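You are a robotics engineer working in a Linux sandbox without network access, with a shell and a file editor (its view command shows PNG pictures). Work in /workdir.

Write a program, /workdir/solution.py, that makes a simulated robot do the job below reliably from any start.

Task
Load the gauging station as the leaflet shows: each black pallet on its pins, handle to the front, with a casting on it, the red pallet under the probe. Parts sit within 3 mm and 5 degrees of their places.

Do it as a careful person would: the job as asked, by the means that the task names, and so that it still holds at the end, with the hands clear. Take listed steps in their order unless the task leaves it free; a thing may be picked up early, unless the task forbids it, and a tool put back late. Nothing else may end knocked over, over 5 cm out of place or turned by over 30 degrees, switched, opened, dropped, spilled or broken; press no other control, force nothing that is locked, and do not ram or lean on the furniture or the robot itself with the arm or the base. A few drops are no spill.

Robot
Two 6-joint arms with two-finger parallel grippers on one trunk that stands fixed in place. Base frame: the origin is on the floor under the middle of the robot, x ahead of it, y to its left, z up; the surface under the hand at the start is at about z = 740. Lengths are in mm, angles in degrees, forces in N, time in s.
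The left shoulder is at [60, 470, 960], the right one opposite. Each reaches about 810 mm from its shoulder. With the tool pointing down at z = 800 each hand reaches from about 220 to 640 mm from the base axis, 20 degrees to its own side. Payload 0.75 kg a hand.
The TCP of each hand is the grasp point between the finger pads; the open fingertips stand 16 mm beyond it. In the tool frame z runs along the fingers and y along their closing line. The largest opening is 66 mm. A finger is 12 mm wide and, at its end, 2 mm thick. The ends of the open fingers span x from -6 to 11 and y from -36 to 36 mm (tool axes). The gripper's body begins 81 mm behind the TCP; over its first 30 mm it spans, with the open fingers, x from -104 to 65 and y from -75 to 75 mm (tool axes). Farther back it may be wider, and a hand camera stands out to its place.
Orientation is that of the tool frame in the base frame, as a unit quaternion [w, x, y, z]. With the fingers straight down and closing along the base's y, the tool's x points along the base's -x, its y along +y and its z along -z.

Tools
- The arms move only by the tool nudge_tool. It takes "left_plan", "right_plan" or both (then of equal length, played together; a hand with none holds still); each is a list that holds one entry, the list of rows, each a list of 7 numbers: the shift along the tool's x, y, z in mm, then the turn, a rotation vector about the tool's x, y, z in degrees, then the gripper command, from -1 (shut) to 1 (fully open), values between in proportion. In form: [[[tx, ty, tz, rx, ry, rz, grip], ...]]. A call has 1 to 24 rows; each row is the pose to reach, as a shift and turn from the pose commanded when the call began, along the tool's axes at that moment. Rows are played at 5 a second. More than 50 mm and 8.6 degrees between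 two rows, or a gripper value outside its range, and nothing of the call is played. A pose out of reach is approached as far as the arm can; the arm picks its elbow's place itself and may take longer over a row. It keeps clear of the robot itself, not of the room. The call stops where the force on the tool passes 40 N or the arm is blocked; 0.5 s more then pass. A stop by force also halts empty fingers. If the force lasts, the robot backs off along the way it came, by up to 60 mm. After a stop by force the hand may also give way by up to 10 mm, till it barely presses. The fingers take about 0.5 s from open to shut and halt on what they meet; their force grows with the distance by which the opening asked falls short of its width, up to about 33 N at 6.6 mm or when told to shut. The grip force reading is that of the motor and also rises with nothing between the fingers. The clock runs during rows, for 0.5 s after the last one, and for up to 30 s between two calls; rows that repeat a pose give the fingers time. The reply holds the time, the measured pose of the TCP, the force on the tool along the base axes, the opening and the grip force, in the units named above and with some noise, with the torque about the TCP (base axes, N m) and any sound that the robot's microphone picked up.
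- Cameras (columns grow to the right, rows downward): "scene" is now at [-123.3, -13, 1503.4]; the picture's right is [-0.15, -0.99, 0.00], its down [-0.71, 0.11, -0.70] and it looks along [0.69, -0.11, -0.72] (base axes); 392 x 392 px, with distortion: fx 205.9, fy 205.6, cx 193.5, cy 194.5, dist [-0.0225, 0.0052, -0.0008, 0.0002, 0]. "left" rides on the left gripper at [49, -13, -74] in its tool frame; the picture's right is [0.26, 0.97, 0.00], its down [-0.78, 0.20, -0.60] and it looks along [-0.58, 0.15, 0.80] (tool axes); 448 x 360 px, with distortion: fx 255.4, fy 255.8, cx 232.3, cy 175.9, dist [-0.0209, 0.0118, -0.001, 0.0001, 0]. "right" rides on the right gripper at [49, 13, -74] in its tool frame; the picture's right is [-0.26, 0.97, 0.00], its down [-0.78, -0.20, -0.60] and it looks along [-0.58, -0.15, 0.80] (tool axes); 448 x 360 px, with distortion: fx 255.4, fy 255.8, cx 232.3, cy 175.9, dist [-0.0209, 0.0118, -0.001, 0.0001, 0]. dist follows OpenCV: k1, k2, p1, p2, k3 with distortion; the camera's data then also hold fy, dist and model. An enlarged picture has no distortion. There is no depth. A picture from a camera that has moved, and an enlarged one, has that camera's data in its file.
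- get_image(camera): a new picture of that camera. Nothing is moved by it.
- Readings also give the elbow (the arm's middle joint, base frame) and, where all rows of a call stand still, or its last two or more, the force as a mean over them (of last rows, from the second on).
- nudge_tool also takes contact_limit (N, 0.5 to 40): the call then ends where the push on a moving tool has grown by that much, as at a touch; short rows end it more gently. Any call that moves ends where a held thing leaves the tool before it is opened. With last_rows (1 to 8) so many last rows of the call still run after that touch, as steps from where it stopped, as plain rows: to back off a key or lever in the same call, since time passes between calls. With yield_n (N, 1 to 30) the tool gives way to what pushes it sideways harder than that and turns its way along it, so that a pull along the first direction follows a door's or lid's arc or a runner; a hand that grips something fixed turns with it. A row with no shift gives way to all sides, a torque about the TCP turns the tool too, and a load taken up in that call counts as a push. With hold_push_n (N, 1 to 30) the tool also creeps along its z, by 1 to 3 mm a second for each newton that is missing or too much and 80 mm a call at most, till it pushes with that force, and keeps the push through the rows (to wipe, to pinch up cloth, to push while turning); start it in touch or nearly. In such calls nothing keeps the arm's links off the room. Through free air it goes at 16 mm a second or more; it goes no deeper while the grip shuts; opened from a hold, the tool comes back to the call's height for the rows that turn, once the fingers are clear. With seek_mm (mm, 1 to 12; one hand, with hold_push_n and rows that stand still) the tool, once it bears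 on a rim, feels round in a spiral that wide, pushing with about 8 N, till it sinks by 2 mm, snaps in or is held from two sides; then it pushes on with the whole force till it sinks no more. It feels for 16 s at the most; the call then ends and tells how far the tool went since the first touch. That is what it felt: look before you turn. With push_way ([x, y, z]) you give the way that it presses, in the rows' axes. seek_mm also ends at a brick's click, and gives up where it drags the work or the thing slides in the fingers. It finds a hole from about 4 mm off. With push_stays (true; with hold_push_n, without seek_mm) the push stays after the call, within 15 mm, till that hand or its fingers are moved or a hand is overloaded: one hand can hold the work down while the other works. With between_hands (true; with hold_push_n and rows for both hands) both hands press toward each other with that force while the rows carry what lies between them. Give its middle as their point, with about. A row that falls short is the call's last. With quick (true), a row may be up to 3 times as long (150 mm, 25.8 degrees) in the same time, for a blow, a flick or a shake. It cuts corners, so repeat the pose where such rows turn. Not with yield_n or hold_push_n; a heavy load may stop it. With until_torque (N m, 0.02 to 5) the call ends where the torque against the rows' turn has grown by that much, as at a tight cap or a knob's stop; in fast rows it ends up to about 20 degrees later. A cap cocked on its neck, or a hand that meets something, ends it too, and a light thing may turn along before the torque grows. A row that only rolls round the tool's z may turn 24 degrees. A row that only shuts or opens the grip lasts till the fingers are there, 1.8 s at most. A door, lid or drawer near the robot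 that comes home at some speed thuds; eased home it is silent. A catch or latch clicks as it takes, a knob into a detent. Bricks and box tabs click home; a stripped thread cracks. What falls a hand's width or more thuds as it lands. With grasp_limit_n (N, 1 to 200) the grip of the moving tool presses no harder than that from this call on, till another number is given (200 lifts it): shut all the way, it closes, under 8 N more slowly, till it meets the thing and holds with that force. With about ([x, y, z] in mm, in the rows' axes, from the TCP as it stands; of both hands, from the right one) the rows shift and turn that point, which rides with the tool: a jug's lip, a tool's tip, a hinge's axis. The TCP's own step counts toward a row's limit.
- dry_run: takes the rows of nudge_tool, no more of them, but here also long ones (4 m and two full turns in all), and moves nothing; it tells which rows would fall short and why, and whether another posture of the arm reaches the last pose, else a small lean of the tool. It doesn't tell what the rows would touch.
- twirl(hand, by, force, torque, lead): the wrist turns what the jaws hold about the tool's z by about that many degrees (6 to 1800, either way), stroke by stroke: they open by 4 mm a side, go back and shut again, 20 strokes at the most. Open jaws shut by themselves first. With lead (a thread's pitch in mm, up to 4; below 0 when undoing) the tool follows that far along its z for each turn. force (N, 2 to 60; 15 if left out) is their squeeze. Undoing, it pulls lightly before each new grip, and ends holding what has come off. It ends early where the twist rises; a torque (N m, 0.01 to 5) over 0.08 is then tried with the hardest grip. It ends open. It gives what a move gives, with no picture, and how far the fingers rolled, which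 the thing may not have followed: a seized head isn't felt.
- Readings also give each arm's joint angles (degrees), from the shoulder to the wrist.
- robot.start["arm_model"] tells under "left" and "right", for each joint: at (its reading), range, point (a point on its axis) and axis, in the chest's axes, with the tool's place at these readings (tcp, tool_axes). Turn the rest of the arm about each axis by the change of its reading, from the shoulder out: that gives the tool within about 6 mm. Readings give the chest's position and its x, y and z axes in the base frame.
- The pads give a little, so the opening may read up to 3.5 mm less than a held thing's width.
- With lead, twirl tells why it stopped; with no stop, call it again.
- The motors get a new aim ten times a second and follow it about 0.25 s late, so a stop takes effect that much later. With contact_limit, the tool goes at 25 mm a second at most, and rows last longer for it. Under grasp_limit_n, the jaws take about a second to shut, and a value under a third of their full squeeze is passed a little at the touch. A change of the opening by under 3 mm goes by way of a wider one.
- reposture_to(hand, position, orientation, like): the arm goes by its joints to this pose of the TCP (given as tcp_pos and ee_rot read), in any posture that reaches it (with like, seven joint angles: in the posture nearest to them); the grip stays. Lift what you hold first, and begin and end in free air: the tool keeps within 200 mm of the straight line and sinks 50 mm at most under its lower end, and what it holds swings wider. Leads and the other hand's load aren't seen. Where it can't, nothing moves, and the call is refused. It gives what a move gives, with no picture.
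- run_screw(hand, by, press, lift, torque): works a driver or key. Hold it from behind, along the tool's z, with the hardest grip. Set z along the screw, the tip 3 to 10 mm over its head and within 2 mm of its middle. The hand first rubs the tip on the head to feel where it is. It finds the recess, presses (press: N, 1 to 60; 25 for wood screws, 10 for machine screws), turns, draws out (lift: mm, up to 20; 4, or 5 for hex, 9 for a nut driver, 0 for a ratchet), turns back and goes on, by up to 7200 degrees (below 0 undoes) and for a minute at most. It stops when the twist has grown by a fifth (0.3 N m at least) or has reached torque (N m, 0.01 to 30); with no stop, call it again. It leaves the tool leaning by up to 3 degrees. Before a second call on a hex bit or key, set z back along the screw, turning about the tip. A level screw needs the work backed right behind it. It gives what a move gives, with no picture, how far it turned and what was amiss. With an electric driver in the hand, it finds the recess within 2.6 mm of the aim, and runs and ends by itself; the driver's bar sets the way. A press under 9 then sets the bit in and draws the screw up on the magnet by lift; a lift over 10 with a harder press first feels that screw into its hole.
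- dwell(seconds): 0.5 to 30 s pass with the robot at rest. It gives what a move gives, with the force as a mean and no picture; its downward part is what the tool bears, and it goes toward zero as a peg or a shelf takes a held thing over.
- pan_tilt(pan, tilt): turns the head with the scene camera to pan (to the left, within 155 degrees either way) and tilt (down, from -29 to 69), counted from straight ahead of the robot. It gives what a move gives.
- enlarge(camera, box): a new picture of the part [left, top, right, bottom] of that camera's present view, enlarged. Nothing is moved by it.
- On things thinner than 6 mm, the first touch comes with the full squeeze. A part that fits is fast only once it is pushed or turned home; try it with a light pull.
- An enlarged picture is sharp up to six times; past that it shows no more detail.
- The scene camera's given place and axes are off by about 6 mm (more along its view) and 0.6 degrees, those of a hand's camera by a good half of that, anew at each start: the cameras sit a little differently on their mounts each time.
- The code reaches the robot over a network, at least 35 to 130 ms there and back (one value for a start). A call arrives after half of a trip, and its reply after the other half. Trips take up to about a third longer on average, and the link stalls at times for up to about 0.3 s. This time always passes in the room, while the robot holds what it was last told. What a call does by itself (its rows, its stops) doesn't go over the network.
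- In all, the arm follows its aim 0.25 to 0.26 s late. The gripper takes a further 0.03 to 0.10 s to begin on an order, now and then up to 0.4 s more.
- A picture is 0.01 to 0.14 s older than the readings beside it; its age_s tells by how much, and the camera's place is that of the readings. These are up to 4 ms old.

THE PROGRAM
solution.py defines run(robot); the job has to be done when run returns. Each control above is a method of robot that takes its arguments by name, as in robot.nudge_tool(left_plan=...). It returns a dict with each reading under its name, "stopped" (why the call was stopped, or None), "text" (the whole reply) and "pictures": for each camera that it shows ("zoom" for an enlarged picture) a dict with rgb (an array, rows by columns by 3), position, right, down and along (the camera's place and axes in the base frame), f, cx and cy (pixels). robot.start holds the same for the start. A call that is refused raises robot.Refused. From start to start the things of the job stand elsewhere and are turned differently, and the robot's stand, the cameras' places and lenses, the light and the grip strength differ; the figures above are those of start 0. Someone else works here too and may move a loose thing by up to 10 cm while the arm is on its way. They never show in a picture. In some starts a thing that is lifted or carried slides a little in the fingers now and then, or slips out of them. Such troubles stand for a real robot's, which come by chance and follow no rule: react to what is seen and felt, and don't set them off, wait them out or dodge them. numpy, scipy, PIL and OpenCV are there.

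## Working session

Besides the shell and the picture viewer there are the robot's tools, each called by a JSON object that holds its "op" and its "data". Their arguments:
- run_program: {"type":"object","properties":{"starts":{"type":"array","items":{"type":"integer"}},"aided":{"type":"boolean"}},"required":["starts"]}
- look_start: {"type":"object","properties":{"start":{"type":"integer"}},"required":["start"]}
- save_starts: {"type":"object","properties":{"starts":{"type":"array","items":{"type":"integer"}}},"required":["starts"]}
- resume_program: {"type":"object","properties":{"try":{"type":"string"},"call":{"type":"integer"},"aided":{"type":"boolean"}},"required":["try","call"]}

Start 0 reads:
clock: 0.0
left_tcp_pos: [284.5, 57.9, 1091.7]
left_ee_rot: [-0.004, 0.0, 1.0, 0.006]
left_force: [0.4, 1.0, -0.1]
left_ft_torque: [0.0, -0.01, -0.02]
left_width: 65.9
left_finger_force: 0.1
left_joint angles: [61.4, 26.1, 0.0, 46.8, 0.0, 107.9, 61.3]
left_elbow: [148.1, 307.1, 1203.4]
right_tcp_pos: [347.2, -233.3, 1091.7]
right_ee_rot: [-0.005, -0.001, 1.0, -0.003]
right_force: [0.5, 0.2, -0.4]
right_ft_torque: [0.02, 0.02, 0.05]
right_width: 66.0
right_finger_force: 0.0
right_joint angles: [39.5, 3.3, 0.0, 80.0, 0.1, 97.4, 39.3]
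right_elbow: [117.1, -421.3, 1254.9]
chest position: [-0.0, -0.2, 960.0]
chest axes: [[1.0, 0.0, 0.0], [0.0, 1.0, 0.0], [0.0, 0.0, 1.0]]
head pan, tilt: [-8.9, 45.9]
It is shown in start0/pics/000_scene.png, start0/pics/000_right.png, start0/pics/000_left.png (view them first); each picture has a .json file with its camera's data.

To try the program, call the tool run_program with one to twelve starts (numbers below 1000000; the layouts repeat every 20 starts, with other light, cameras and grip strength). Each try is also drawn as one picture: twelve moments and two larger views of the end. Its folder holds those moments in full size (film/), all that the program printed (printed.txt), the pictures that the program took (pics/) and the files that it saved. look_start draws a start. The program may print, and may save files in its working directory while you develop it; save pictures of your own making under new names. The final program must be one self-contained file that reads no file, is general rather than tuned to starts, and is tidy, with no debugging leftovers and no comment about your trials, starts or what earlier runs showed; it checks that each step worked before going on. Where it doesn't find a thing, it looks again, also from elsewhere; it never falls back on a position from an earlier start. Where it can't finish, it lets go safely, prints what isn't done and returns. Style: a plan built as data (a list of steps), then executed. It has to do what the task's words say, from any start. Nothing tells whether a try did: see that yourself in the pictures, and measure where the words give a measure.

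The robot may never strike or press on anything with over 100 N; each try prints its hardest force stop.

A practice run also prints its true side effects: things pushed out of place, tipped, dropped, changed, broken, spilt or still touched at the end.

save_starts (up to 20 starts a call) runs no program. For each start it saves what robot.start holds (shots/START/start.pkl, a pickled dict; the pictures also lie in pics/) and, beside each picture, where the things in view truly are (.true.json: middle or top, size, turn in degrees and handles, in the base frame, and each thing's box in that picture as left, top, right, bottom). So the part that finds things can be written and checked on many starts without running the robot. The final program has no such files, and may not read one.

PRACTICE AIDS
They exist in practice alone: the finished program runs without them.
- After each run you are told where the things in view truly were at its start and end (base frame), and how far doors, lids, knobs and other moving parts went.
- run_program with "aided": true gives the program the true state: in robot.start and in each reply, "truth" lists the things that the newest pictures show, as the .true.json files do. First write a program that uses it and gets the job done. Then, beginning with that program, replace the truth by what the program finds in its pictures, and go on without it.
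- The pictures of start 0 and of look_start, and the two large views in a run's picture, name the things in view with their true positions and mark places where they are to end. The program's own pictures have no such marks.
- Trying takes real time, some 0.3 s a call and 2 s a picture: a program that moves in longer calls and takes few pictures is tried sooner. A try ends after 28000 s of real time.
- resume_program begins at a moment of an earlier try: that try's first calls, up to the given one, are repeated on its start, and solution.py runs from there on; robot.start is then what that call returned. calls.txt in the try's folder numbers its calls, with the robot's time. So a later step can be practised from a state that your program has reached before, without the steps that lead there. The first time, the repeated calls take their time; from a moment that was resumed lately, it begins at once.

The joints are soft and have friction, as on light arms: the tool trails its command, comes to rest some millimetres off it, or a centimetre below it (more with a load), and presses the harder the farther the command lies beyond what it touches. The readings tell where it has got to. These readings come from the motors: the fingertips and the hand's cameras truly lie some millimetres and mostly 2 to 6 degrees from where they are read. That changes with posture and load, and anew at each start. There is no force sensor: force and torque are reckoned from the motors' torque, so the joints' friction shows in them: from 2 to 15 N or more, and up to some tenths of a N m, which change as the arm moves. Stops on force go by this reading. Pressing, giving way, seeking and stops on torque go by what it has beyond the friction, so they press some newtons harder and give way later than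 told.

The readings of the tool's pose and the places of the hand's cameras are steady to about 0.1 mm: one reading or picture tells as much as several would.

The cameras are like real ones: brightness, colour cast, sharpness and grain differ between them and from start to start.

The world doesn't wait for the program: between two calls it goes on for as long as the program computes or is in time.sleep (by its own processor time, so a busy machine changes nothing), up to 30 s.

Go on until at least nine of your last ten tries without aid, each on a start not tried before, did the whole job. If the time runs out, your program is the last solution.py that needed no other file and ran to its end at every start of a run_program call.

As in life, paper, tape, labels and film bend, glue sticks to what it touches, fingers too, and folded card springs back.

```bash
cd /workdir; ls -laR . | head -50; cat start0/pics/*.json; nproc; free -g; python3 -c "import cv2, scipy, numpy, sys; print(cv2.__version__, scipy.__version__, numpy.__version__, sys.version)"
```

```text
.:
total 16
drwxr-xr-x  4 agent agent 4096 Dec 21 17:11 .
drwxr-xr-x 22 root  root  4096 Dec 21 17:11 ..
drwxr-xr-x  2 agent agent 4096 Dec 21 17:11 pics
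drwxr-xr-x  3 agent agent 4096 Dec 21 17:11 start0

./pics:
total 8
drwxr-xr-x 2 agent agent 4096 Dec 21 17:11 .
drwxr-xr-x 4 agent agent 4096 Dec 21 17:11 ..

./start0:
total 12
drwxr-xr-x 3 agent agent 4096 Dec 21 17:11 .
drwxr-xr-x 4 agent agent 4096 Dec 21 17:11 ..
drwxr-xr-x 2 agent agent 4096 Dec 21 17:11 pics

./start0/pics:
total 708
drwxr-xr-x 2 agent agent   4096 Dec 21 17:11 .
drwxr-xr-x 3 agent agent   4096 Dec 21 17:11 ..
-rw-r--r-- 1 agent agent    273 Jan  1  1970 000_left.json
-rw-r--r-- 1 agent agent 221233 Jan  1  1970 000_left.png
-rw-r--r-- 1 agent agent    276 Jan  1  1970 000_right.json
-rw-r--r-- 1 agent agent 232905 Jan  1  1970 000_right.png
-rw-r--r-- 1 agent agent    276 Jan  1  1970 000_scene.json
-rw-r--r-- 1 agent agent 241872 Jan  1  1970 000_scene.png
{"position": [237.4, 43.5, 1165.5], "right": [-0.2565, 0.9665, 0.0137], "down": [0.7787, 0.1982, 0.5954], "along": [0.5727, 0.1633, -0.8033], "f": 255.4, "cx": 232.3, "cy": 175.9, "fy": 255.8, "dist": [-0.0209, 0.0118, -0.001, 0.0001, 0], "model": "radial", "age_s": 0.039}{"position": [299.4, -220.1, 1166.5], "right": [0.2528, 0.9675, -0.0073], "down": [0.781, -0.1997, 0.5918], "along": [0.5711, -0.1554, -0.8061], "f": 255.4, "cx": 232.3, "cy": 175.9, "fy": 255.8, "dist": [-0.0209, 0.0118, -0.001, 0.0001, 0], "model": "radial", "age_s": 0.035}{"position": [-123.3, -13.0, 1503.4], "right": [-0.1541, -0.9881, 0.0], "down": [-0.7101, 0.1108, -0.6953], "along": [0.687, -0.1072, -0.7187], "f": 205.9, "cx": 193.5, "cy": 194.5, "fy": 205.6, "dist": [-0.0225, 0.0052, -0.0008, 0.0002, 0], "model": "radial", "age_s": 0.031}2
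               total        used        free      shared  buff/cache   available
Mem:               3           0           3           0           0           3
Swap:              0           0           0
4.12.0 1.16.1 2.3.5 3.13.15 (main, Aug  5 2026, 12:25:43) [GCC 15.3.0]
```

View /workdir/start0/pics/000_scene.png

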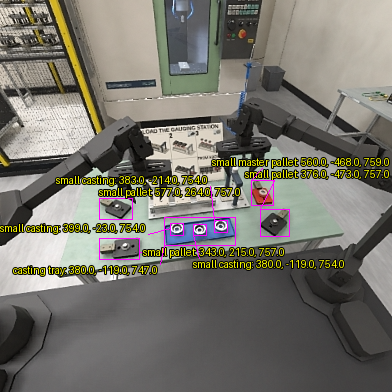

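View /workdir/start0/pics/000_right.png

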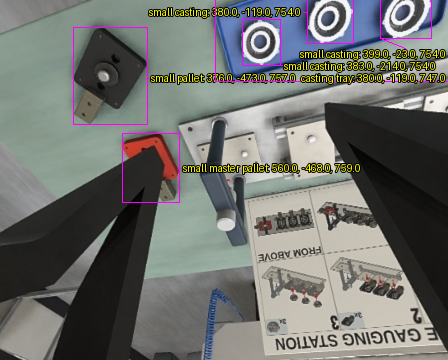

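View /workdir/start0/pics/000_left.png

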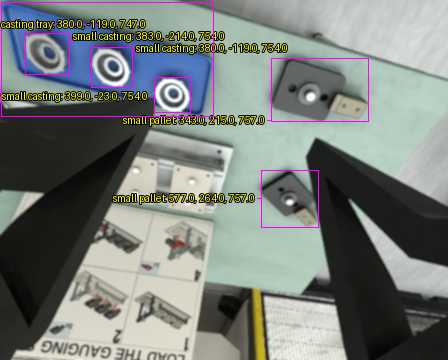

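{"op": "save_starts", "data": {"starts": [0,1,2,3,4,5,6,7,8,9,10,11,12,13,14,15,16,17,18,19]}}

```text
shots/0: start.pkl, pics/000_scene.true.json, pics/000_right.true.json, pics/000_left.true.json
shots/1: start.pkl, pics/000_scene.true.json, pics/000_right.true.json, pics/000_left.true.json
shots/2: start.pkl, pics/000_scene.true.json, pics/000_right.true.json, pics/000_left.true.json
shots/3: start.pkl, pics/000_scene.true.json, pics/000_right.true.json, pics/000_left.true.json
shots/4: start.pkl, pics/000_scene.true.json, pics/000_right.true.json, pics/000_left.true.json
shots/5: start.pkl, pics/000_scene.true.json, pics/000_right.true.json, pics/000_left.true.json
shots/6: start.pkl, pics/000_scene.true.json, pics/000_right.true.json, pics/000_left.true.json
shots/7: start.pkl, pics/000_scene.true.json, pics/000_right.true.json, pics/000_left.true.json
shots/8: start.pkl, pics/000_scene.true.json, pics/000_right.true.json, pics/000_left.true.json
shots/9: start.pkl, pics/000_scene.true.json, pics/000_right.true.json, pics/000_left.true.json
shots/10: start.pkl, pics/000_scene.true.json, pics/000_right.true.json, pics/000_left.true.json
shots/11: start.pkl, pics/000_scene.true.json, pics/000_right.true.json, pics/000_left.true.json
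shots/12: start.pkl, pics/000_scene.true.json, pics/000_right.true.json, pics/000_left.true.json
shots/13: start.pkl, pics/000_scene.true.json, pics/000_right.true.json, pics/000_left.true.json
shots/14: start.pkl, pics/000_scene.true.json, pics/000_right.true.json, pics/000_left.true.json
shots/15: start.pkl, pics/000_scene.true.json, pics/000_right.true.json, pics/000_left.true.json
shots/16: start.pkl, pics/000_scene.true.json, pics/000_right.true.json, pics/000_left.true.json
shots/17: start.pkl, pics/000_scene.true.json, pics/000_right.true.json, pics/000_left.true.json
shots/18: start.pkl, pics/000_scene.true.json, pics/000_right.true.json, pics/000_left.true.json
shots/19: start.pkl, pics/000_scene.true.json, pics/000_right.true.json, pics/000_left.true.json
```

{"op": "look_start", "data": {"start": 1}}

```text
clock: 0.0
left_tcp_pos: [288.9, 26.7, 1038.0]
left_ee_rot: [-0.003, 0.001, 1.0, 0.007]
left_force: [0.5, 0.2, 0.3]
left_ft_torque: [0.03, 0.0, 0.03]
left_width: 65.7
left_finger_force: 0.1
left_joint angles: [62.7, 31.2, 0.0, 48.7, 0.1, 100.9, 62.5]
left_elbow: [157.3, 286.4, 1187.8]
right_tcp_pos: [350.5, -297.3, 1094.8]
right_ee_rot: [-0.004, -0.001, 1.0, -0.003]
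right_force: [0.2, 0.4, 0.6]
right_ft_torque: [0.03, -0.03, 0.01]
right_width: 66.0
right_finger_force: 0.1
right_joint angles: [30.7, -3.4, 0.0, 87.4, 0.0, 96.6, 30.6]
right_elbow: [96.4, -450.1, 1262.5]
chest position: [0.1, 0.0, 960.0]
chest axes: [[1.0, -0.0002, 0.0], [0.0002, 1.0, 0.0], [0.0, 0.0, 1.0]]
head pan, tilt: [-12.7, 57.0]
pictures: runs/002_start1/pics/000_scene.png, runs/002_start1/pics/000_right.png, runs/002_start1/pics/000_left.png
```

```bash
cd /workdir; ls -R shots/0; cat shots/0/pics/000_scene.true.json; echo; cat shots/0/pics/000_left.true.json; python3 -c "
import pickle
s=pickle.load(open('shots/0/start.pkl','rb'))
for k,v in s.items():
    if k=='pictures':
        for c,p in v.items():
            print(c,{a:(b if a!='rgb' else b.shape) for a,b in p.items()})
    else: print(k,repr(v))
"
```

```text
shots/0:
pics
start.pkl

shots/0/pics:
000_left.json
000_left.png
000_left.true.json
000_right.json
000_right.png
000_right.true.json
000_scene.json
000_scene.png
000_scene.true.json
{"time_s": 0.0, "things": [{"name": "small pallet", "centre": [343.0, 215.0, 757.0], "size": [80.0, 148.0, 34.0], "yaw": 179.0, "tilt": 0, "foot_top_z": [740.0, 774.0], "box": [99, 238, 139, 259]}, {"name": "small casting", "centre": [399.0, -23.0, 754.0], "size": [56.0, 56.0, 20.0], "yaw": -115.0, "tilt": 0, "foot_top_z": [744.0, 764.0], "box": [170, 223, 183, 235]}, {"name": "small pallet", "centre": [577.0, 264.0, 757.0], "size": [80.0, 148.0, 34.0], "yaw": 145.0, "tilt": 0, "foot_top_z": [740.0, 774.0], "box": [99, 198, 132, 219]}, {"name": "small casting", "centre": [380.0, -119.0, 754.0], "size": [56.0, 56.0, 20.0], "yaw": -56.0, "tilt": 0, "foot_top_z": [744.0, 764.0], "box": [193, 224, 206, 235]}, {"name": "small pallet", "centre": [376.0, -473.0, 757.0], "size":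 [80.0, 148.0, 34.0], "yaw": 34.0, "tilt": 0, "foot_top_z": [740.0, 774.0], "box": [260, 209, 289, 236]}, {"name": "small casting", "centre": [383.0, -214.0, 754.0], "size": [56.0, 56.0, 20.0], "yaw": -39.0, "tilt": 0, "foot_top_z": [744.0, 764.0], "box": [214, 220, 227, 232]}, {"name": "small master pallet", "centre": [560.0, -468.0, 759.0], "size": [80.0, 148.0, 38.0], "yaw": 88.0, "tilt": 0, "foot_top_z": [740.0, 778.0], "box": [251, 180, 273, 205]}, {"name": "casting tray", "centre": [380.0, -119.0, 747.0], "size": [300.0, 100.0, 14.0], "yaw": -90.0, "tilt": 0, "foot_top_z": [740.0, 754.0], "box": [164, 217, 235, 245]}]}
{"time_s": 0.0, "things": [{"name": "small pallet", "centre": [343.0, 215.0, 757.0], "size": [80.0, 148.0, 34.0], "yaw": 179.0, "tilt": 0, "foot_top_z": [740.0, 774.0], "box": [271, 58, 368, 121]}, {"name": "small casting", "centre": [399.0, -23.0, 754.0], "size": [56.0, 56.0, 20.0], "yaw": -115.0, "tilt": 0, "foot_top_z": [744.0, 764.0], "box": [154, 77, 190, 112]}, {"name": "small pallet", "centre": [577.0, 264.0, 757.0], "size": [80.0, 148.0, 34.0], "yaw": 145.0, "tilt": 0, "foot_top_z": [740.0, 774.0], "box": [261, 170, 318, 227]}, {"name": "small casting", "centre": [380.0, -119.0, 754.0], "size": [56.0, 56.0, 20.0], "yaw": -56.0, "tilt": 0, "foot_top_z": [744.0, 764.0], "box": [91, 47, 132, 87]}, {"name": "small pallet", "centre": [376.0, -473.0, 757.0], "size": [80.0, 148.0, 34.0], "yaw": 34.0, "tilt": 0, "foot_top_z": [740.0, 774.0]}, {"name": "small casting", "centre": [383.0, -214.0, 754.0], "size": [56.0, 56.0, 20.0], "yaw": -39.0, "tilt": 0, "foot_top_z": [744.0, 764.0], "box": [25, 33, 69, 74]}, {"name": "small master pallet", "centre": [560.0, -468.0, 759.0], "size": [80.0, 148.0, 38.0], "yaw": 88.0, "tilt": 0, "foot_top_z": [740.0, 778.0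]}, {"name": "casting tray", "centre": [380.0, -119.0, 747.0], "size": [300.0, 100.0, 14.0], "yaw": -90.0, "tilt": 0, "foot_top_z": [740.0, 754.0], "box": [1, 2, 213, 116]}]}stopped None
text 'clock: 0.0\nleft_tcp_pos: [284.5, 57.9, 1091.7]\nleft_ee_rot: [-0.004, 0.0, 1.0, 0.006]\nleft_force: [0.4, 1.0, -0.1]\nleft_ft_torque: [0.0, -0.01, -0.02]\nleft_width: 65.9\nleft_finger_force: 0.1\nleft_joint angles: [61.4, 26.1, 0.0, 46.8, 0.0, 107.9, 61.3]\nleft_elbow: [148.1, 307.1, 1203.4]\nright_tcp_pos: [347.2, -233.3, 1091.7]\nright_ee_rot: [-0.005, -0.001, 1.0, -0.003]\nright_force: [0.5, 0.2, -0.4]\nright_ft_torque: [0.02, 0.02, 0.05]\nright_width: 66.0\nright_finger_force: 0.0\nright_joint angles: [39.5, 3.3, 0.0, 80.0, 0.1, 97.4, 39.3]\nright_elbow: [117.1, -421.3, 1254.9]\nchest position: [-0.0, -0.2, 960.0]\nchest axes: [[1.0, 0.0, 0.0], [0.0, 1.0, 0.0], [0.0, 0.0, 1.0]]\nhead pan, tilt: [-8.9, 45.9]'
clock 0.0
left_tcp_pos [284.5, 57.9, 1091.7]
left_ee_rot [-0.004, 0.0, 1.0, 0.006]
left_force [0.4, 1.0, -0.1]
left_ft_torque [0.0, -0.01, -0.02]
left_width 65.9
left_finger_force 0.1
left_joint angles [61.4, 26.1, 0.0, 46.8, 0.0, 107.9, 61.3]
left_elbow [148.1, 307.1, 1203.4]
right_tcp_pos [347.2, -233.3, 1091.7]
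right_ee_rot [-0.005, -0.001, 1.0, -0.003]
right_force [0.5, 0.2, -0.4]
right_ft_torque [0.02, 0.02, 0.05]
right_width 66.0
right_finger_force 0.0
right_joint angles [39.5, 3.3, 0.0, 80.0, 0.1, 97.4, 39.3]
right_elbow [117.1, -421.3, 1254.9]
chest position [-0.0, -0.2, 960.0]
chest axes [[1.0, 0.0, 0.0], [0.0, 1.0, 0.0], [0.0, 0.0, 1.0]]
head pan, tilt [-8.9, 45.9]
scene {'position': array([-123.3,  -13. , 1503.4]), 'right': array([-0.1541, -0.9881,  0.    ]), 'down': array([-0.7101,  0.1108, -0.6953]), 'along': array([ 0.687 , -0.1072, -0.7187]), 'f': 205.9, 'cx': 193.5, 'cy': 194.5, 'fy': 205.6, 'dist': array([-0.0225,  0.0052, -0.0008,  0.0002,  0.    ]), 'model': 'radial', 'age_s': 0.031, 'rgb': (392, 392, 3)}
right {'position': array([ 299.4, -220.1, 1166.5]), 'right': array([ 0.2528,  0.9675, -0.0073]), 'down': array([ 0.781 , -0.1997,  0.5918]), 'along': array([ 0.5711, -0.1554, -0.8061]), 'f': 255.4, 'cx': 232.3, 'cy': 175.9, 'fy': 255.8, 'dist': array([-0.0209,  0.0118, -0.001 ,  0.0001,  0.    ]), 'model': 'radial', 'age_s': 0.035, 'rgb': (360, 448, 3)}
left {'position': array([ 237.4,   43.5, 1165.5]), 'right': array([-0.2565,  0.9665,  0.0137]), 'down': array([0.7787, 0.1982, 0.5954]), 'along': array([ 0.5727,  0.1633, -0.8033]), 'f': 255.4, 'cx': 232.3, 'cy': 175.9, 'fy': 255.8, 'dist': array([-0.0209,  0.0118, -0.001 ,  0.0001,  0.    ]), 'model': 'radial', 'age_s': 0.039, 'rgb': (360, 448, 3)}
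arm_model {'left': {'at': [61.41, 26.11, 0.0, 46.8, 0.02, 107.93, 61.33], 'range': [[-175.0, 175.0], [-104.0, 70.0], [0.0, 0.0], [2.0, 178.0], [-175.0, 175.0], [-105.0, 126.0], [-175.0, 175.0]], 'point': [[60.0, 470.0, -48.1], [60.0, 470.0, 0.0], [60.0, 470.0, 0.0], [148.8, 307.1, 243.2], [240.2, 139.3, 302.0], [286.0, 55.3, 331.3], [285.2, 56.7, 226.6]], 'axis': [[0.0, 0.0, -1.0], [0.8781, 0.4785, 0.0], [0.0, 0.0, 0.0], [0.8781, 0.4785, 0.0], [-0.4574, 0.8393, -0.2939], [0.8781, 0.4784, -0.0004], [0.0073, -0.0126, 0.9999]], 'slides': [False, False, False, False, False, False, False], 'tcp': [284.6, 57.9, 131.6], 'tool_axes': [[-1.0, 0.0007, 0.0065], [0.0008, 0.9999, 0.0126], [-0.0065, 0.0126, -0.9999]]}, 'right': {'at': [39.47, 3.26, 0.0, 80.02, 0.11, 97.39, 39.32], 'range': [[-175.0, 175.0], [-104.0, 70.0], [0.0, 0.0], [2.0, 178.0], [-175.0, 175.0], [-105.0, 126.0], [-175.0, 175.0]], 'point': [[60.0, -470.0, -48.0], [60.0, -470.0, 0.0], [60.0, -470.0, 0.0], [119.1, -421.4, 296.1], [272.4, -295.1, 319.5], [349.1, -232.0, 331.2], [348.0, -232.6, 226.5]], 'axis': [[0.0, 0.0, 1.0], [-0.6356, 0.772, 0.0], [0.0, 0.0, 0.0], [-0.6356, 0.772, 0.0], [0.7667, 0.6313, 0.1169], [-0.6358, 0.7719, 0.0019], [-0.0103, -0.0061, -0.9999]], 'slides': [False, False, False, False, False, False, False], 'tcp': [347.1, -233.2, 131.5], 'tool_axes': [[-1.0, -0.002, 0.0095], [-0.002, 1.0, -0.006], [-0.0095, -0.0061, -0.9999]]}}
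```

View /workdir/runs/002_start1/pics/000_scene.png

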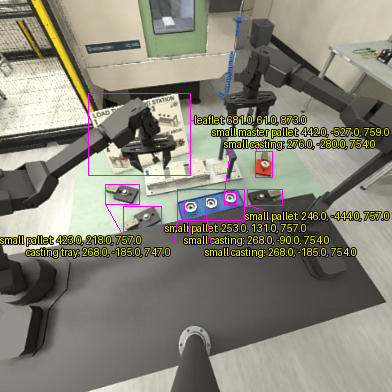

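```bash
cd /workdir; python3 -c "
import json,glob,pickle
for s in range(20):
    st=pickle.load(open(f'shots/{s}/start.pkl','rb'))
    print('== ',s, st['left_tcp_pos'],st['right_tcp_pos'],st['head pan, tilt'], st['chest position'])
    seen={}
    for c in ['scene','left','right']:
        for t in json.load(open(f'shots/{s}/pics/000_{c}.true.json'))['things']:
            seen[(t['name'],tuple(t['centre']))]=t
    for k in sorted(seen):
        t=seen[k]; print('   ',{a:b for a,b in t.items() if a not in ('box',)})
" | cut -c1-220 | head -150
```

```text
==  0 [284.5, 57.9, 1091.7] [347.2, -233.3, 1091.7] [-8.9, 45.9] [-0.0, -0.2, 960.0]
    {'name': 'casting tray', 'centre': [380.0, -119.0, 747.0], 'size': [300.0, 100.0, 14.0], 'yaw': -90.0, 'tilt': 0, 'foot_top_z': [740.0, 754.0]}
    {'name': 'small casting', 'centre': [380.0, -119.0, 754.0], 'size': [56.0, 56.0, 20.0], 'yaw': -56.0, 'tilt': 0, 'foot_top_z': [744.0, 764.0]}
    {'name': 'small casting', 'centre': [383.0, -214.0, 754.0], 'size': [56.0, 56.0, 20.0], 'yaw': -39.0, 'tilt': 0, 'foot_top_z': [744.0, 764.0]}
    {'name': 'small casting', 'centre': [399.0, -23.0, 754.0], 'size': [56.0, 56.0, 20.0], 'yaw': -115.0, 'tilt': 0, 'foot_top_z': [744.0, 764.0]}
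    {'name': 'small master pallet', 'centre': [560.0, -468.0, 759.0], 'size': [80.0, 148.0, 38.0], 'yaw': 88.0, 'tilt': 0, 'foot_top_z': [740.0, 778.0]}
    {'name': 'small pallet', 'centre': [343.0, 215.0, 757.0], 'size': [80.0, 148.0, 34.0], 'yaw': 179.0, 'tilt': 0, 'foot_top_z': [740.0, 774.0]}
    {'name': 'small pallet', 'centre': [376.0, -473.0, 757.0], 'size': [80.0, 148.0, 34.0], 'yaw': 34.0, 'tilt': 0, 'foot_top_z': [740.0, 774.0]}
    {'name': 'small pallet', 'centre': [577.0, 264.0, 757.0], 'size': [80.0, 148.0, 34.0], 'yaw': 145.0, 'tilt': 0, 'foot_top_z': [740.0, 774.0]}
==  1 [288.9, 26.7, 1038.0] [350.5, -297.3, 1094.8] [-12.7, 57.0] [0.1, 0.0, 960.0]
    {'name': 'casting tray', 'centre': [268.0, -185.0, 747.0], 'size': [300.0, 100.0, 14.0], 'yaw': -88.0, 'tilt': 0, 'foot_top_z': [740.0, 754.0]}
    {'name': 'leaflet', 'centre': [681.0, 61.0, 873.0], 'size': [420.0, 193.0, 265.0], 'yaw': -81.0, 'tilt': 0, 'foot_top_z': [740.0, 1005.0]}
    {'name': 'small casting', 'centre': [268.0, -185.0, 754.0], 'size': [56.0, 56.0, 20.0], 'yaw': -54.0, 'tilt': 0, 'foot_top_z': [744.0, 764.0]}
    {'name': 'small casting', 'centre': [268.0, -90.0, 754.0], 'size': [56.0, 56.0, 20.0], 'yaw': -71.0, 'tilt': 0, 'foot_top_z': [744.0, 764.0]}
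    {'name': 'small casting', 'centre': [276.0, -280.0, 754.0], 'size': [56.0, 56.0, 20.0], 'yaw': -37.0, 'tilt': 0, 'foot_top_z': [744.0, 764.0]}
    {'name': 'small master pallet', 'centre': [442.0, -527.0, 759.0], 'size': [80.0, 148.0, 38.0], 'yaw': 63.0, 'tilt': 0, 'foot_top_z': [740.0, 778.0]}
    {'name': 'small pallet', 'centre': [246.0, -444.0, 757.0], 'size': [80.0, 148.0, 34.0], 'yaw': 1.0, 'tilt': 0, 'foot_top_z': [740.0, 774.0]}
    {'name': 'small pallet', 'centre': [253.0, 131.0, 757.0], 'size': [80.0, 148.0, 34.0], 'yaw': -163.0, 'tilt': 0, 'foot_top_z': [740.0, 774.0]}
    {'name': 'small pallet', 'centre': [423.0, 218.0, 757.0], 'size': [80.0, 148.0, 34.0], 'yaw': 152.0, 'tilt': 0, 'foot_top_z': [740.0, 774.0]}
==  2 [289.4, 22.3, 1038.7] [320.9, -318.8, 1090.3] [-10.0, 54.8] [0.0, 0.0, 960.2]
    {'name': 'casting tray', 'centre': [329.0, -160.0, 747.0], 'size': [300.0, 100.0, 14.0], 'yaw': -86.0, 'tilt': 0, 'foot_top_z': [740.0, 754.0]}
    {'name': 'small casting', 'centre': [325.0, -50.0, 754.0], 'size': [56.0, 56.0, 20.0], 'yaw': -148.0, 'tilt': 0, 'foot_top_z': [744.0, 764.0]}
    {'name': 'small casting', 'centre': [329.0, -160.0, 754.0], 'size': [56.0, 56.0, 20.0], 'yaw': -52.0, 'tilt': 0, 'foot_top_z': [744.0, 764.0]}
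    {'name': 'small casting', 'centre': [340.0, -254.0, 754.0], 'size': [56.0, 56.0, 20.0], 'yaw': -35.0, 'tilt': 0, 'foot_top_z': [744.0, 764.0]}
    {'name': 'small master pallet', 'centre': [607.0, -471.0, 759.0], 'size': [80.0, 148.0, 38.0], 'yaw': 80.0, 'tilt': 0, 'foot_top_z': [740.0, 778.0]}
    {'name': 'small pallet', 'centre': [321.0, 175.0, 757.0], 'size': [80.0, 148.0, 34.0], 'yaw': 177.0, 'tilt': 0, 'foot_top_z': [740.0, 774.0]}
    {'name': 'small pallet', 'centre': [360.0, -468.0, 757.0], 'size': [80.0, 148.0, 34.0], 'yaw': 29.0, 'tilt': 0, 'foot_top_z': [740.0, 774.0]}
    {'name': 'small pallet', 'centre': [510.0, 210.0, 757.0], 'size': [80.0, 148.0, 34.0], 'yaw': 176.0, 'tilt': 0, 'foot_top_z': [740.0, 774.0]}
==  3 [283.9, 212.6, 1150.8] [338.3, -104.4, 1039.4] [7.3, 62.4] [0.1, -0.1, 960.0]
    {'name': 'casting tray', 'centre': [277.0, 52.0, 747.0], 'size': [300.0, 100.0, 14.0], 'yaw': -98.0, 'tilt': 0, 'foot_top_z': [740.0, 754.0]}
    {'name': 'small casting', 'centre': [256.0, -52.0, 754.0], 'size': [56.0, 56.0, 20.0], 'yaw': -89.0, 'tilt': 0, 'foot_top_z': [744.0, 764.0]}
    {'name': 'small casting', 'centre': [277.0, 52.0, 754.0], 'size': [56.0, 56.0, 20.0], 'yaw': -64.0, 'tilt': 0, 'foot_top_z': [744.0, 764.0]}
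    {'name': 'small casting', 'centre': [294.0, 145.0, 754.0], 'size': [56.0, 56.0, 20.0], 'yaw': -81.0, 'tilt': 0, 'foot_top_z': [744.0, 764.0]}
    {'name': 'small master pallet', 'centre': [410.0, -321.0, 759.0], 'size': [80.0, 148.0, 38.0], 'yaw': -67.0, 'tilt': 0, 'foot_top_z': [740.0, 778.0]}
    {'name': 'small pallet', 'centre': [250.0, 403.0, 757.0], 'size': [80.0, 148.0, 34.0], 'yaw': -175.0, 'tilt': 0, 'foot_top_z': [740.0, 774.0]}
    {'name': 'small pallet', 'centre': [255.0, -198.0, 757.0], 'size': [80.0, 148.0, 34.0], 'yaw': 10.0, 'tilt': 0, 'foot_top_z': [740.0, 774.0]}
    {'name': 'small pallet', 'centre': [412.0, 429.0, 757.0], 'size': [80.0, 148.0, 34.0], 'yaw': 179.0, 'tilt': 0, 'foot_top_z': [740.0, 774.0]}
==  4 [397.3, 470.5, 1121.7] [325.7, -263.3, 1126.5] [-16.5, 60.3] [-0.1, -0.1, 959.9]
    {'name': 'casting tray', 'centre': [263.0, -201.0, 747.0], 'size': [300.0, 100.0, 14.0], 'yaw': -83.0, 'tilt': 0, 'foot_top_z': [740.0, 754.0]}
    {'name': 'small casting', 'centre': [255.0, -106.0, 754.0], 'size': [56.0, 56.0, 20.0], 'yaw': -66.0, 'tilt': 0, 'foot_top_z': [744.0, 764.0]}
    {'name': 'small casting', 'centre': [263.0, -201.0, 754.0], 'size': [56.0, 56.0, 20.0], 'yaw': -49.0, 'tilt': 0, 'foot_top_z': [744.0, 764.0]}
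    {'name': 'small casting', 'centre': [279.0, -295.0, 754.0], 'size': [56.0, 56.0, 20.0], 'yaw': -32.0, 'tilt': 0, 'foot_top_z': [744.0, 764.0]}
    {'name': 'small master pallet', 'centre': [521.0, -512.0, 759.0], 'size': [80.0, 148.0, 38.0], 'yaw': -127.0, 'tilt': 0, 'foot_top_z': [740.0, 778.0]}
    {'name': 'small pallet', 'centre': [273.0, 176.0, 757.0], 'size': [80.0, 148.0, 34.0], 'yaw': 177.0, 'tilt': 0, 'foot_top_z': [740.0, 774.0]}
    {'name': 'small pallet', 'centre': [321.0, -493.0, 757.0], 'size': [80.0, 148.0, 34.0], 'yaw': -6.0, 'tilt': 0, 'foot_top_z': [740.0, 774.0]}
    {'name': 'small pallet', 'centre': [402.0, 198.0, 757.0], 'size': [80.0, 148.0, 34.0], 'yaw': 175.0, 'tilt': 0, 'foot_top_z': [740.0, 774.0]}
==  5 [269.3, 107.8, 1089.7] [275.4, -91.3, 1089.8] [-1.7, 51.1] [0.0, -0.1, 960.0]
    {'name': 'casting tray', 'centre': [273.0, 57.0, 747.0], 'size': [300.0, 100.0, 14.0], 'yaw': -94.0, 'tilt': 0, 'foot_top_z': [740.0, 754.0]}
    {'name': 'small casting', 'centre': [262.0, -55.0, 754.0], 'size': [56.0, 56.0, 20.0], 'yaw': -117.0, 'tilt': 0, 'foot_top_z': [744.0, 764.0]}
    {'name': 'small casting', 'centre': [284.0, 151.0, 754.0], 'size': [56.0, 56.0, 20.0], 'yaw': -77.0, 'tilt': 0, 'foot_top_z': [744.0, 764.0]}
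    {'name': 'small casting', 'centre': [289.0, 52.0, 754.0], 'size': [56.0, 56.0, 20.0], 'yaw': 7.0, 'tilt': 0, 'foot_top_z': [744.0, 764.0]}
    {'name': 'small master pallet', 'centre': [497.0, -340.0, 759.0], 'size': [80.0, 148.0, 38.0], 'yaw': -92.0, 'tilt': 0, 'foot_top_z': [740.0, 778.0]}
    {'name': 'small pallet', 'centre': [283.0, 367.0, 757.0], 'size': [80.0, 148.0, 34.0], 'yaw': -178.0, 'tilt': 0, 'foot_top_z': [740.0, 774.0]}
    {'name': 'small pallet', 'centre': [320.0, -332.0, 757.0], 'size': [80.0, 148.0, 34.0], 'yaw': 19.0, 'tilt': 0, 'foot_top_z': [740.0, 774.0]}
    {'name': 'small pallet', 'centre': [493.0, 352.0, 757.0], 'size': [80.0, 148.0, 34.0], 'yaw': 175.0, 'tilt': 0, 'foot_top_z': [740.0, 774.0]}
==  6 [270.9, 105.5, 1105.2] [338.1, -104.0, 1039.6] [1.8, 57.5] [0.1, -0.0, 960.2]
    {'name': 'casting tray', 'centre': [394.0, -41.0, 747.0], 'size': [300.0, 100.0, 14.0], 'yaw': -94.0, 'tilt': 0, 'foot_top_z': [740.0, 754.0]}
    {'name': 'small casting', 'centre': [391.0, -136.0, 754.0], 'size': [56.0, 56.0, 20.0], 'yaw': -43.0, 'tilt': 0, 'foot_top_z': [744.0, 764.0]}
    {'name': 'small casting', 'centre': [394.0, -41.0, 754.0], 'size': [56.0, 56.0, 20.0], 'yaw': -60.0, 'tilt': 0, 'foot_top_z': [744.0, 764.0]}
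    {'name': 'small casting', 'centre': [404.0, 54.0, 754.0], 'size': [56.0, 56.0, 20.0], 'yaw': -77.0, 'tilt': 0, 'foot_top_z': [744.0, 764.0]}
    {'name': 'small master pallet', 'centre': [528.0, -348.0, 759.0], 'size': [80.0, 148.0, 38.0], 'yaw': -11.0, 'tilt': 0, 'foot_top_z': [740.0, 778.0]}
    {'name': 'small pallet', 'centre': [353.0, 290.0, 757.0], 'size': [80.0, 148.0, 34.0], 'yaw': -167.0, 'tilt': 0, 'foot_top_z': [740.0, 774.0]}
    {'name': 'small pallet', 'centre': [363.0, -331.0, 757.0], 'size': [80.0, 148.0, 34.0], 'yaw': 19.0, 'tilt': 0, 'foot_top_z': [740.0, 774.0]}
    {'name': 'small pallet', 'centre': [518.0, 412.0, 757.0], 'size': [80.0, 148.0, 34.0], 'yaw': 163.0, 'tilt': 0, 'foot_top_z': [740.0, 774.0]}
==  7 [346.4, 74.1, 1038.9] [280.0, -216.3, 1128.9] [-3.2, 65.1] [0.1, -0.2, 960.1]
    {'name': 'casting tray', 'centre': [279.0, -121.0, 747.0], 'size': [300.0, 100.0, 14.0], 'yaw': -85.0, 'tilt': 0, 'foot_top_z': [740.0, 754.0]}
    {'name': 'leaflet', 'centre': [703.0, 69.0, 873.0], 'size': [420.0, 193.0, 265.0], 'yaw': -100.0, 'tilt': 0, 'foot_top_z': [740.0, 1005.0]}
    {'name': 'small casting', 'centre': [275.0, -26.0, 754.0], 'size': [56.0, 56.0, 20.0], 'yaw': -68.0, 'tilt': 0, 'foot_top_z': [744.0, 764.0]}
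    {'name': 'small casting', 'centre': [279.0, -121.0, 754.0], 'size': [56.0, 56.0, 20.0], 'yaw': -51.0, 'tilt': 0, 'foot_top_z': [744.0, 764.0]}
    {'name': 'small casting', 'centre': [292.0, -215.0, 754.0], 'size': [56.0, 56.0, 20.0], 'yaw': -34.0, 'tilt': 0, 'foot_top_z': [744.0, 764.0]}
    {'name': 'small master pallet', 'centre': [450.0, -431.0, 759.0], 'size': [80.0, 148.0, 38.0], 'yaw': -113.0, 'tilt': 0, 'foot_top_z': [740.0, 778.0]}
    {'name': 'small pallet', 'centre': [249.0, 173.0, 757.0], 'size': [80.0, 148.0, 34.0], 'yaw': -171.0, 'tilt': 0, 'foot_top_z': [740.0, 774.0]}
    {'name': 'small pallet', 'centre': [281.0, -370.0, 757.0], 'size': [80.0, 148.0, 34.0], 'yaw': -2.0, 'tilt': 0, 'foot_top_z': [740.0, 774.0]}
    {'name': 'small pallet', 'centre': [439.0, 296.0, 757.0], 'size': [80.0, 148.0, 34.0], 'yaw': 159.0, 'tilt': 0, 'foot_top_z': [740.0, 774.0]}
==  8 [336.3, 111.2, 1038.9] [350.6, -228.3, 1041.0] [-3.0, 58.8] [-0.0, -0.2, 960.0]
    {'name': 'casting tray', 'centre': [378.0, -127.0, 747.0], 'size': [300.0, 100.0, 14.0], 'yaw': -79.0, 'tilt': 0, 'foot_top_z': [740.0, 754.0]}
    {'name': 'small casting', 'centre': [364.0, -33.0, 754.0], 'size': [56.0, 56.0, 20.0], 'yaw': -62.0, 'tilt': 0, 'foot_top_z': [744.0, 764.0]}
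    {'name': 'small casting', 'centre': [378.0, -127.0, 754.0], 'size': [56.0, 56.0, 20.0], 'yaw': -45.0, 'tilt': 0, 'foot_top_z': [744.0, 764.0]}
    {'name': 'small casting', 'centre': [401.0, -220.0, 754.0], 'size': [56.0, 56.0, 20.0], 'yaw': -28.0, 'tilt': 0, 'foot_top_z': [744.0, 764.0]}
    {'name': 'small master pallet', 'centre': [507.0, -445.0, 759.0], 'size': [80.0, 148.0, 38.0], 'yaw': 18.0, 'tilt': 0, 'foot_top_z': [740.0, 778.0]}
    {'name': 'small pallet', 'centre': [367.0, 331.0, 757.0], 'size': [80.0, 148.0, 34.0], 'yaw': -175.0, 'tilt': 0, 'foot_top_z': [740.0, 774.0]}
    {'name': 'small pallet', 'centre': [368.0, -405.0, 757.0], 'size': [80.0, 148.0, 34.0], 'yaw': -13.0, 'tilt': 0, 'foot_top_z': [740.0, 774.0]}
    {'name': 'small pallet', 'centre': [596.0, 321.0, 757.0], 'size': [80.0, 148.0, 34.0], 'yaw': -3.0, 'tilt': 0, 'foot_top_z': [740.0, 774.0]}
==  9 [271.1, 103.6, 1090.2] [308.4, -174.4, 1093.4] [-3.7, 57.4] [-0.0, 0.1, 960.0]
    {'name': 'casting tray', 'centre': [276.0, -83.0, 747.0], 'size': [300.0, 100.0, 14.0], 'yaw': -86.0, 'tilt': 0, 'foot_top_z': [740.0, 754.0]}
    {'name': 'small casting', 'centre': [274.0, 12.0, 754.0], 'size': [56.0, 56.0, 20.0], 'yaw': -69.0, 'tilt': 0, 'foot_top_z': [744.0, 764.0]}
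    {'name': 'small casting', 'centre': [287.0, -177.0, 754.0], 'size': [56.0, 56.0, 20.0], 'yaw': -35.0, 'tilt': 0, 'foot_top_z': [744.0, 764.0]}
    {'name': 'small casting', 'centre': [294.0, -73.0, 754.0], 'size': [56.0, 56.0, 20.0], 'yaw': -9.0, 'tilt': 0, 'foot_top_z': [744.0, 764.0]}
    {'name': 'small master pallet', 'centre': [521.0, -386.0, 759.0], 'size': [80.0, 148.0, 38.0], 'yaw': -96.0, 'tilt': 0, 'foot_top_z': [740.0, 778.0]}
    {'name': 'small pallet', 'centre': [259.0, 307.0, 757.0], 'size': [80.0, 148.0, 34.0], 'yaw': 178.0, 'tilt': 0, 'foot_top_z': [740.0, 774.0]}
    {'name': 'small pallet', 'centre': [294.0, -344.0, 757.0], 'size': [80.0, 148.0, 34.0], 'yaw': 29.0, 'tilt': 0, 'foot_top_z': [740.0, 774.0]}
    {'name': 'small pallet', 'centre': [473.0, 335.0, 757.0], 'size': [80.0, 148.0, 34.0], 'yaw': 180.0, 'tilt': 0, 'foot_top_z': [740.0, 774.0]}
==  10 [297.9, 193.1, 1105.7] [323.1, -144.3, 1039.8] [5.7, 48.0] [0.1, 0.0, 960.1]
    {'name': 'casting tray', 'centre': [430.0, 135.0, 747.0], 'size': [300.0, 100.0, 14.0], 'yaw': -104.0, 'tilt': 0, 'foot_top_z': [740.0, 754.0]}
    {'name': 'small casting', 'centre': [411.0, 42.0, 754.0], 'size': [56.0, 56.0, 20.0], 'yaw': -53.0, 'tilt': 0, 'foot_top_z': [744.0, 764.0]}
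    {'name': 'small casting', 'centre': [430.0, 135.0, 754.0], 'size': [56.0, 56.0, 20.0], 'yaw': -70.0, 'tilt': 0, 'foot_top_z': [744.0, 764.0]}
    {'name': 'small casting', 'centre': [457.0, 227.0, 754.0], 'size': [56.0, 56.0, 20.0], 'yaw': -87.0, 'tilt': 0, 'foot_top_z': [744.0, 764.0]}
    {'name': 'small master pallet', 'centre': [591.0, -332.0, 759.0], 'size': [80.0, 148.0, 38.0], 'yaw': 85.0, 'tilt': 0, 'foot_top_z': [740.0, 778.0]}
    {'name': 'small pallet', 'centre': [417.0, 384.0, 757.0], 'size': [80.0, 148.0, 34.0], 'yaw': 178.0, 'tilt': 0, 'foot_top_z': [740.0, 774.0]}
    {'name': 'small pallet', 'centre': [425.0, -260.0, 757.0], 'size': [80.0, 148.0, 34.0], 'yaw': -4.0, 'tilt': 0, 'foot_top_z': [740.0, 774.0]}
    {'name': 'small pallet', 'centre': [609.0, 417.0, 757.0], 'size': [80.0, 148.0, 34.0], 'yaw': 160.0, 'tilt': 0, 'foot_top_z': [740.0, 774.0]}
==  11 [365.6, 204.0, 1040.0] [334.3, -116.1, 1039.4] [4.0, 47.5] [-0.1, -0.0, 960.1]
    {'name': 'casting tray', 'centre': [273.0, 50.0, 747.0], 'size': [300.0, 100.0, 14.0], 'yaw': -86.0, 'tilt': 0, 'foot_top_z': [740.0, 754.0]}
    {'name': 'leaflet', 'centre': [693.0, 208.0, 873.0], 'size': [420.0, 193.0, 265.0], 'yaw': -74.0, 'tilt': 0, 'foot_top_z': [740.0, 1005.0]}
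    {'name': 'small casting', 'centre': [272.0, 145.0, 754.0], 'size': [56.0, 56.0, 20.0], 'yaw': -69.0, 'tilt': 0, 'foot_top_z': [744.0, 764.0]}
    {'name': 'small casting', 'centre': [283.0, -45.0, 754.0], 'size': [56.0, 56.0, 20.0], 'yaw': -35.0, 'tilt': 0, 'foot_top_z': [744.0, 764.0]}
    {'name': 'small casting', 'centre': [292.0, 47.0, 754.0], 'size': [56.0, 56.0, 20.0], 'yaw': 27.0, 'tilt': 0, 'foot_top_z': [744.0, 764.0]}
    {'name': 'small master pallet', 'centre': [471.0, -317.0, 759.0], 'size': [80.0, 148.0, 38.0], 'yaw': 152.0, 'tilt': 0, 'foot_top_z': [740.0, 778.0]}
    {'name': 'small pallet', 'centre': [252.0, 345.0, 757.0], 'size': [80.0, 148.0, 34.0], 'yaw': 173.0, 'tilt': 0, 'foot_top_z': [740.0, 774.0]}
    {'name': 'small pallet', 'centre': [299.0, -212.0, 757.0], 'size': [80.0, 148.0, 34.0], 'yaw': 28.0, 'tilt': 0, 'foot_top_z': [740.0, 774.0]}
    {'name': 'small pallet', 'centre': [444.0, 413.0, 757.0], 'size': [80.0, 148.0, 34.0], 'yaw': 86.0, 'tilt': 0, 'foot_top_z': [740.0, 774.0]}
==  12 [333.9, 119.2, 1040.0] [319.3, -152.8, 1040.6] [-8.5, 44.5] [-0.1, -0.1, 959.8]
    {'name': 'casting tray', 'centre': [281.0, -132.0, 747.0], 'size': [300.0, 100.0, 14.0], 'yaw': -98.0, 'tilt': 0, 'foot_top_z': [740.0, 754.0]}
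    {'name': 'small casting', 'centre': [271.0, -226.0, 754.0], 'size': [56.0, 56.0, 20.0], 'yaw': -47.0, 'tilt': 0, 'foot_top_z': [744.0, 764.0]}
    {'name': 'small casting', 'centre': [281.0, -132.0, 754.0], 'size': [56.0, 56.0, 20.0], 'yaw': -64.0, 'tilt': 0, 'foot_top_z': [744.0, 764.0]}
    {'name': 'small casting', 'centre': [308.0, -25.0, 754.0], 'size': [56.0, 56.0, 20.0], 'yaw': -71.0, 'tilt': 0, 'foot_top_z': [744.0, 764.0]}
    {'name': 'small master pallet', 'centre': [452.0, -388.0, 759.0], 'size': [80.0, 148.0, 38.0], 'yaw': 50.0, 'tilt': 0, 'foot_top_z': [740.0, 778.0]}
    {'name': 'small pallet', 'centre': [247.0, -407.0, 757.0], 'size': [80.0, 148.0, 34.0], 'yaw': 0.0, 'tilt': 0, 'foot_top_z': [740.0, 774.0]}
    {'name': 'small pallet', 'centre': [278.0, 259.0, 757.0], 'size': [80.0, 148.0, 34.0], 'yaw': -173.0, 'tilt': 0, 'foot_top_z': [740.0, 774.0]}
    {'name': 'small pallet', 'centre': [440.0, 308.0, 757.0], 'size': [80.0, 148.0, 34.0], 'yaw': -17.0, 'tilt': 0, 'foot_top_z': [740.0, 774.0]}
==  13 [332.3, 123.6, 1040.2] [317.8, -156.1, 1040.5] [-1.8, 60.4] [-0.0, -0.0, 960.0]
    {'name': 'casting tray', 'centre': [275.0, -19.0, 747.0], 'size': [300.0, 100.0, 14.0], 'yaw': -86.0, 'tilt': 0, 'foot_top_z': [740.0, 754.0]}
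    {'name': 'small casting', 'centre': [272.0, 76.0, 754.0], 'size': [56.0, 56.0, 20.0], 'yaw': -69.0, 'tilt': 0, 'foot_top_z': [744.0, 764.0]}
    {'name': 'small casting', 'centre': [275.0, -19.0, 754.0], 'size': [56.0, 56.0, 20.0], 'yaw': -52.0, 'tilt': 0, 'foot_top_z': [744.0, 764.0]}
    {'name': 'small casting', 'centre': [286.0, -113.0, 754.0], 'size': [56.0, 56.0, 20.0], 'yaw': -35.0, 'tilt': 0, 'foot_top_z': [744.0, 764.0]}
    {'name': 'small master pallet', 'centre': [448.0, -413.0, 759.0], 'size': [80.0, 148.0, 38.0], 'yaw': -106.0, 'tilt': 0, 'foot_top_z': [740.0, 778.0]}
    {'name': 'small pallet', 'centre': [264.0, 312.0, 757.0], 'size': [80.0, 148.0, 34.0], 'yaw': -161.0, 'tilt': 0, 'foot_top_z': [740.0, 774.0]}
    {'name': 'small pallet', 'centre': [279.0, -334.0, 757.0], 'size': [80.0, 148.0, 34.0], 'yaw': 10.0, 'tilt': 0, 'foot_top_z': [740.0, 774.0]}
    {'name': 'small pallet', 'centre': [409.0, 340.0, 757.0], 'size': [80.0, 148.0, 34.0], 'yaw': 13.0, 'tilt': 0, 'foot_top_z': [740.0, 774.0]}
==  14 [287.1, 38.9, 1038.6] [305.3, -179.3, 1085.3] [-6.3, 47.8] [-0.0, -0.0, 960.2]
    {'name': 'casting tray', 'centre': [389.0, -125.0, 747.0], 'size': [300.0, 100.0, 14.0], 'yaw': -91.0, 'tilt': 0, 'foot_top_z': [740.0, 754.0]}
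    {'name': 'small casting', 'centre': [389.0, -125.0, 754.0], 'size': [56.0, 56.0, 20.0], 'yaw': -57.0, 'tilt': 0, 'foot_top_z': [744.0, 764.0]}
    {'name': 'small casting', 'centre': [394.0, -229.0, 754.0], 'size': [56.0, 56.0, 20.0], 'yaw': 56.0, 'tilt': 0, 'foot_top_z': [744.0, 764.0]}
    {'name': 'small casting', 'centre': [395.0, -30.0, 754.0], 'size': [56.0, 56.0, 20.0], 'yaw': -74.0, 'tilt': 0, 'foot_top_z': [744.0, 764.0]}
    {'name': 'small master pallet', 'centre': [540.0, -451.0, 759.0], 'size': [80.0, 148.0, 38.0], 'yaw': -122.0, 'tilt': 0, 'foot_top_z': [740.0, 778.0]}
    {'name': 'small pallet', 'centre': [368.0, -417.0, 757.0], 'size': [80.0, 148.0, 34.0], 'yaw': 4.0, 'tilt': 0, 'foot_top_z': [740.0, 774.0]}
    {'name': 'small pallet', 'centre': [371.0, 272.0, 757.0], 'size': [80.0, 148.0, 34.0], 'yaw': -174.0, 'tilt': 0, 'foot_top_z': [740.0, 774.0]}
    {'name': 'small pallet', 'centre': [562.0, 264.0, 757.0], 'size': [80.0, 148.0, 34.0], 'yaw': 160.0, 'tilt': 0, 'foot_top_z': [740.0, 774.0]}
==  15 [361.6, 211.2, 1040.2] [347.3, -71.6, 1039.6] [2.8, 45.6] [0.1, 0.1, 960.0]
    {'name': 'casting tray', 'centre': [358.0, 125.0, 747.0], 'size': [300.0, 100.0, 14.0], 'yaw': -92.0, 'tilt': 0, 'foot_top_z': [740.0, 754.0]}
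    {'name': 'small casting', 'centre': [358.0, 30.0, 754.0], 'size': [56.0, 56.0, 20.0], 'yaw': -41.0, 'tilt': 0, 'foot_top_z': [744.0, 764.0]}
    {'name': 'small casting', 'centre': [358.0, 125.0, 754.0], 'size': [56.0, 56.0, 20.0], 'yaw': -58.0, 'tilt': 0, 'foot_top_z': [744.0, 764.0]}
    {'name': 'small casting', 'centre': [365.0, 220.0, 754.0], 'size': [56.0, 56.0, 20.0], 'yaw': -75.0, 'tilt': 0, 'foot_top_z': [744.0, 764.0]}
    {'name': 'small master pallet', 'centre': [570.0, -311.0, 759.0], 'size': [80.0, 148.0, 38.0], 'yaw': 149.0, 'tilt': 0, 'foot_top_z': [740.0, 778.0]}
    {'name': 'small pallet', 'centre': [368.0, 434.0, 757.0], 'size': [80.0, 148.0, 34.0], 'yaw': -176.0, 'tilt': 0, 'foot_top_z': [740.0, 774.0]}
    {'name': 'small pallet', 'centre': [373.0, -244.0, 757.0], 'size': [80.0, 148.0, 34.0], 'yaw': -10.0, 'tilt': 0, 'foot_top_z': [740.0, 774.0]}
    {'name': 'small pallet', 'centre': [510.0, 415.0, 757.0], 'size': [80.0, 148.0, 34.0], 'yaw': 154.0, 'tilt': 0, 'foot_top_z': [740.0, 774.0]}
==  16 [288.6, 25.5, 1037.9] [296.6, -194.5, 1101.2] [-5.6, 53.4] [0.0, 0.0, 960.0]
    {'name': 'casting tray', 'centre': [277.0, -122.0, 747.0], 'size': [300.0, 100.0, 14.0], 'yaw': -96.0, 'tilt': 0, 'foot_top_z': [740.0, 754.0]}
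    {'name': 'small casting', 'centre': [271.0, -216.0, 754.0], 'size': [56.0, 56.0, 20.0], 'yaw': -45.0, 'tilt': 0, 'foot_top_z': [744.0, 764.0]}
```

```bash
cd /workdir; mkdir -p view; python3 -c "
import pickle,cv2,numpy as np
for part in range(2):
    ims=[]
    for s in range(part*10,part*10+10):
        st=pickle.load(open(f'shots/{s}/start.pkl','rb'))
        im=st['pictures']['scene']['rgb'][...,::-1].copy()
        cv2.putText(im,str(s),(5,20),0,0.7,(0,255,255),2)
        ims.append(im)
    ims+= [np.zeros_like(ims[0])]*2
    cv2.imwrite(f'view/scenes{part}.png',np.vstack([np.hstack(ims[i*4:i*4+4]) for i in range(3)]))
"
```

```text
(no output)
```

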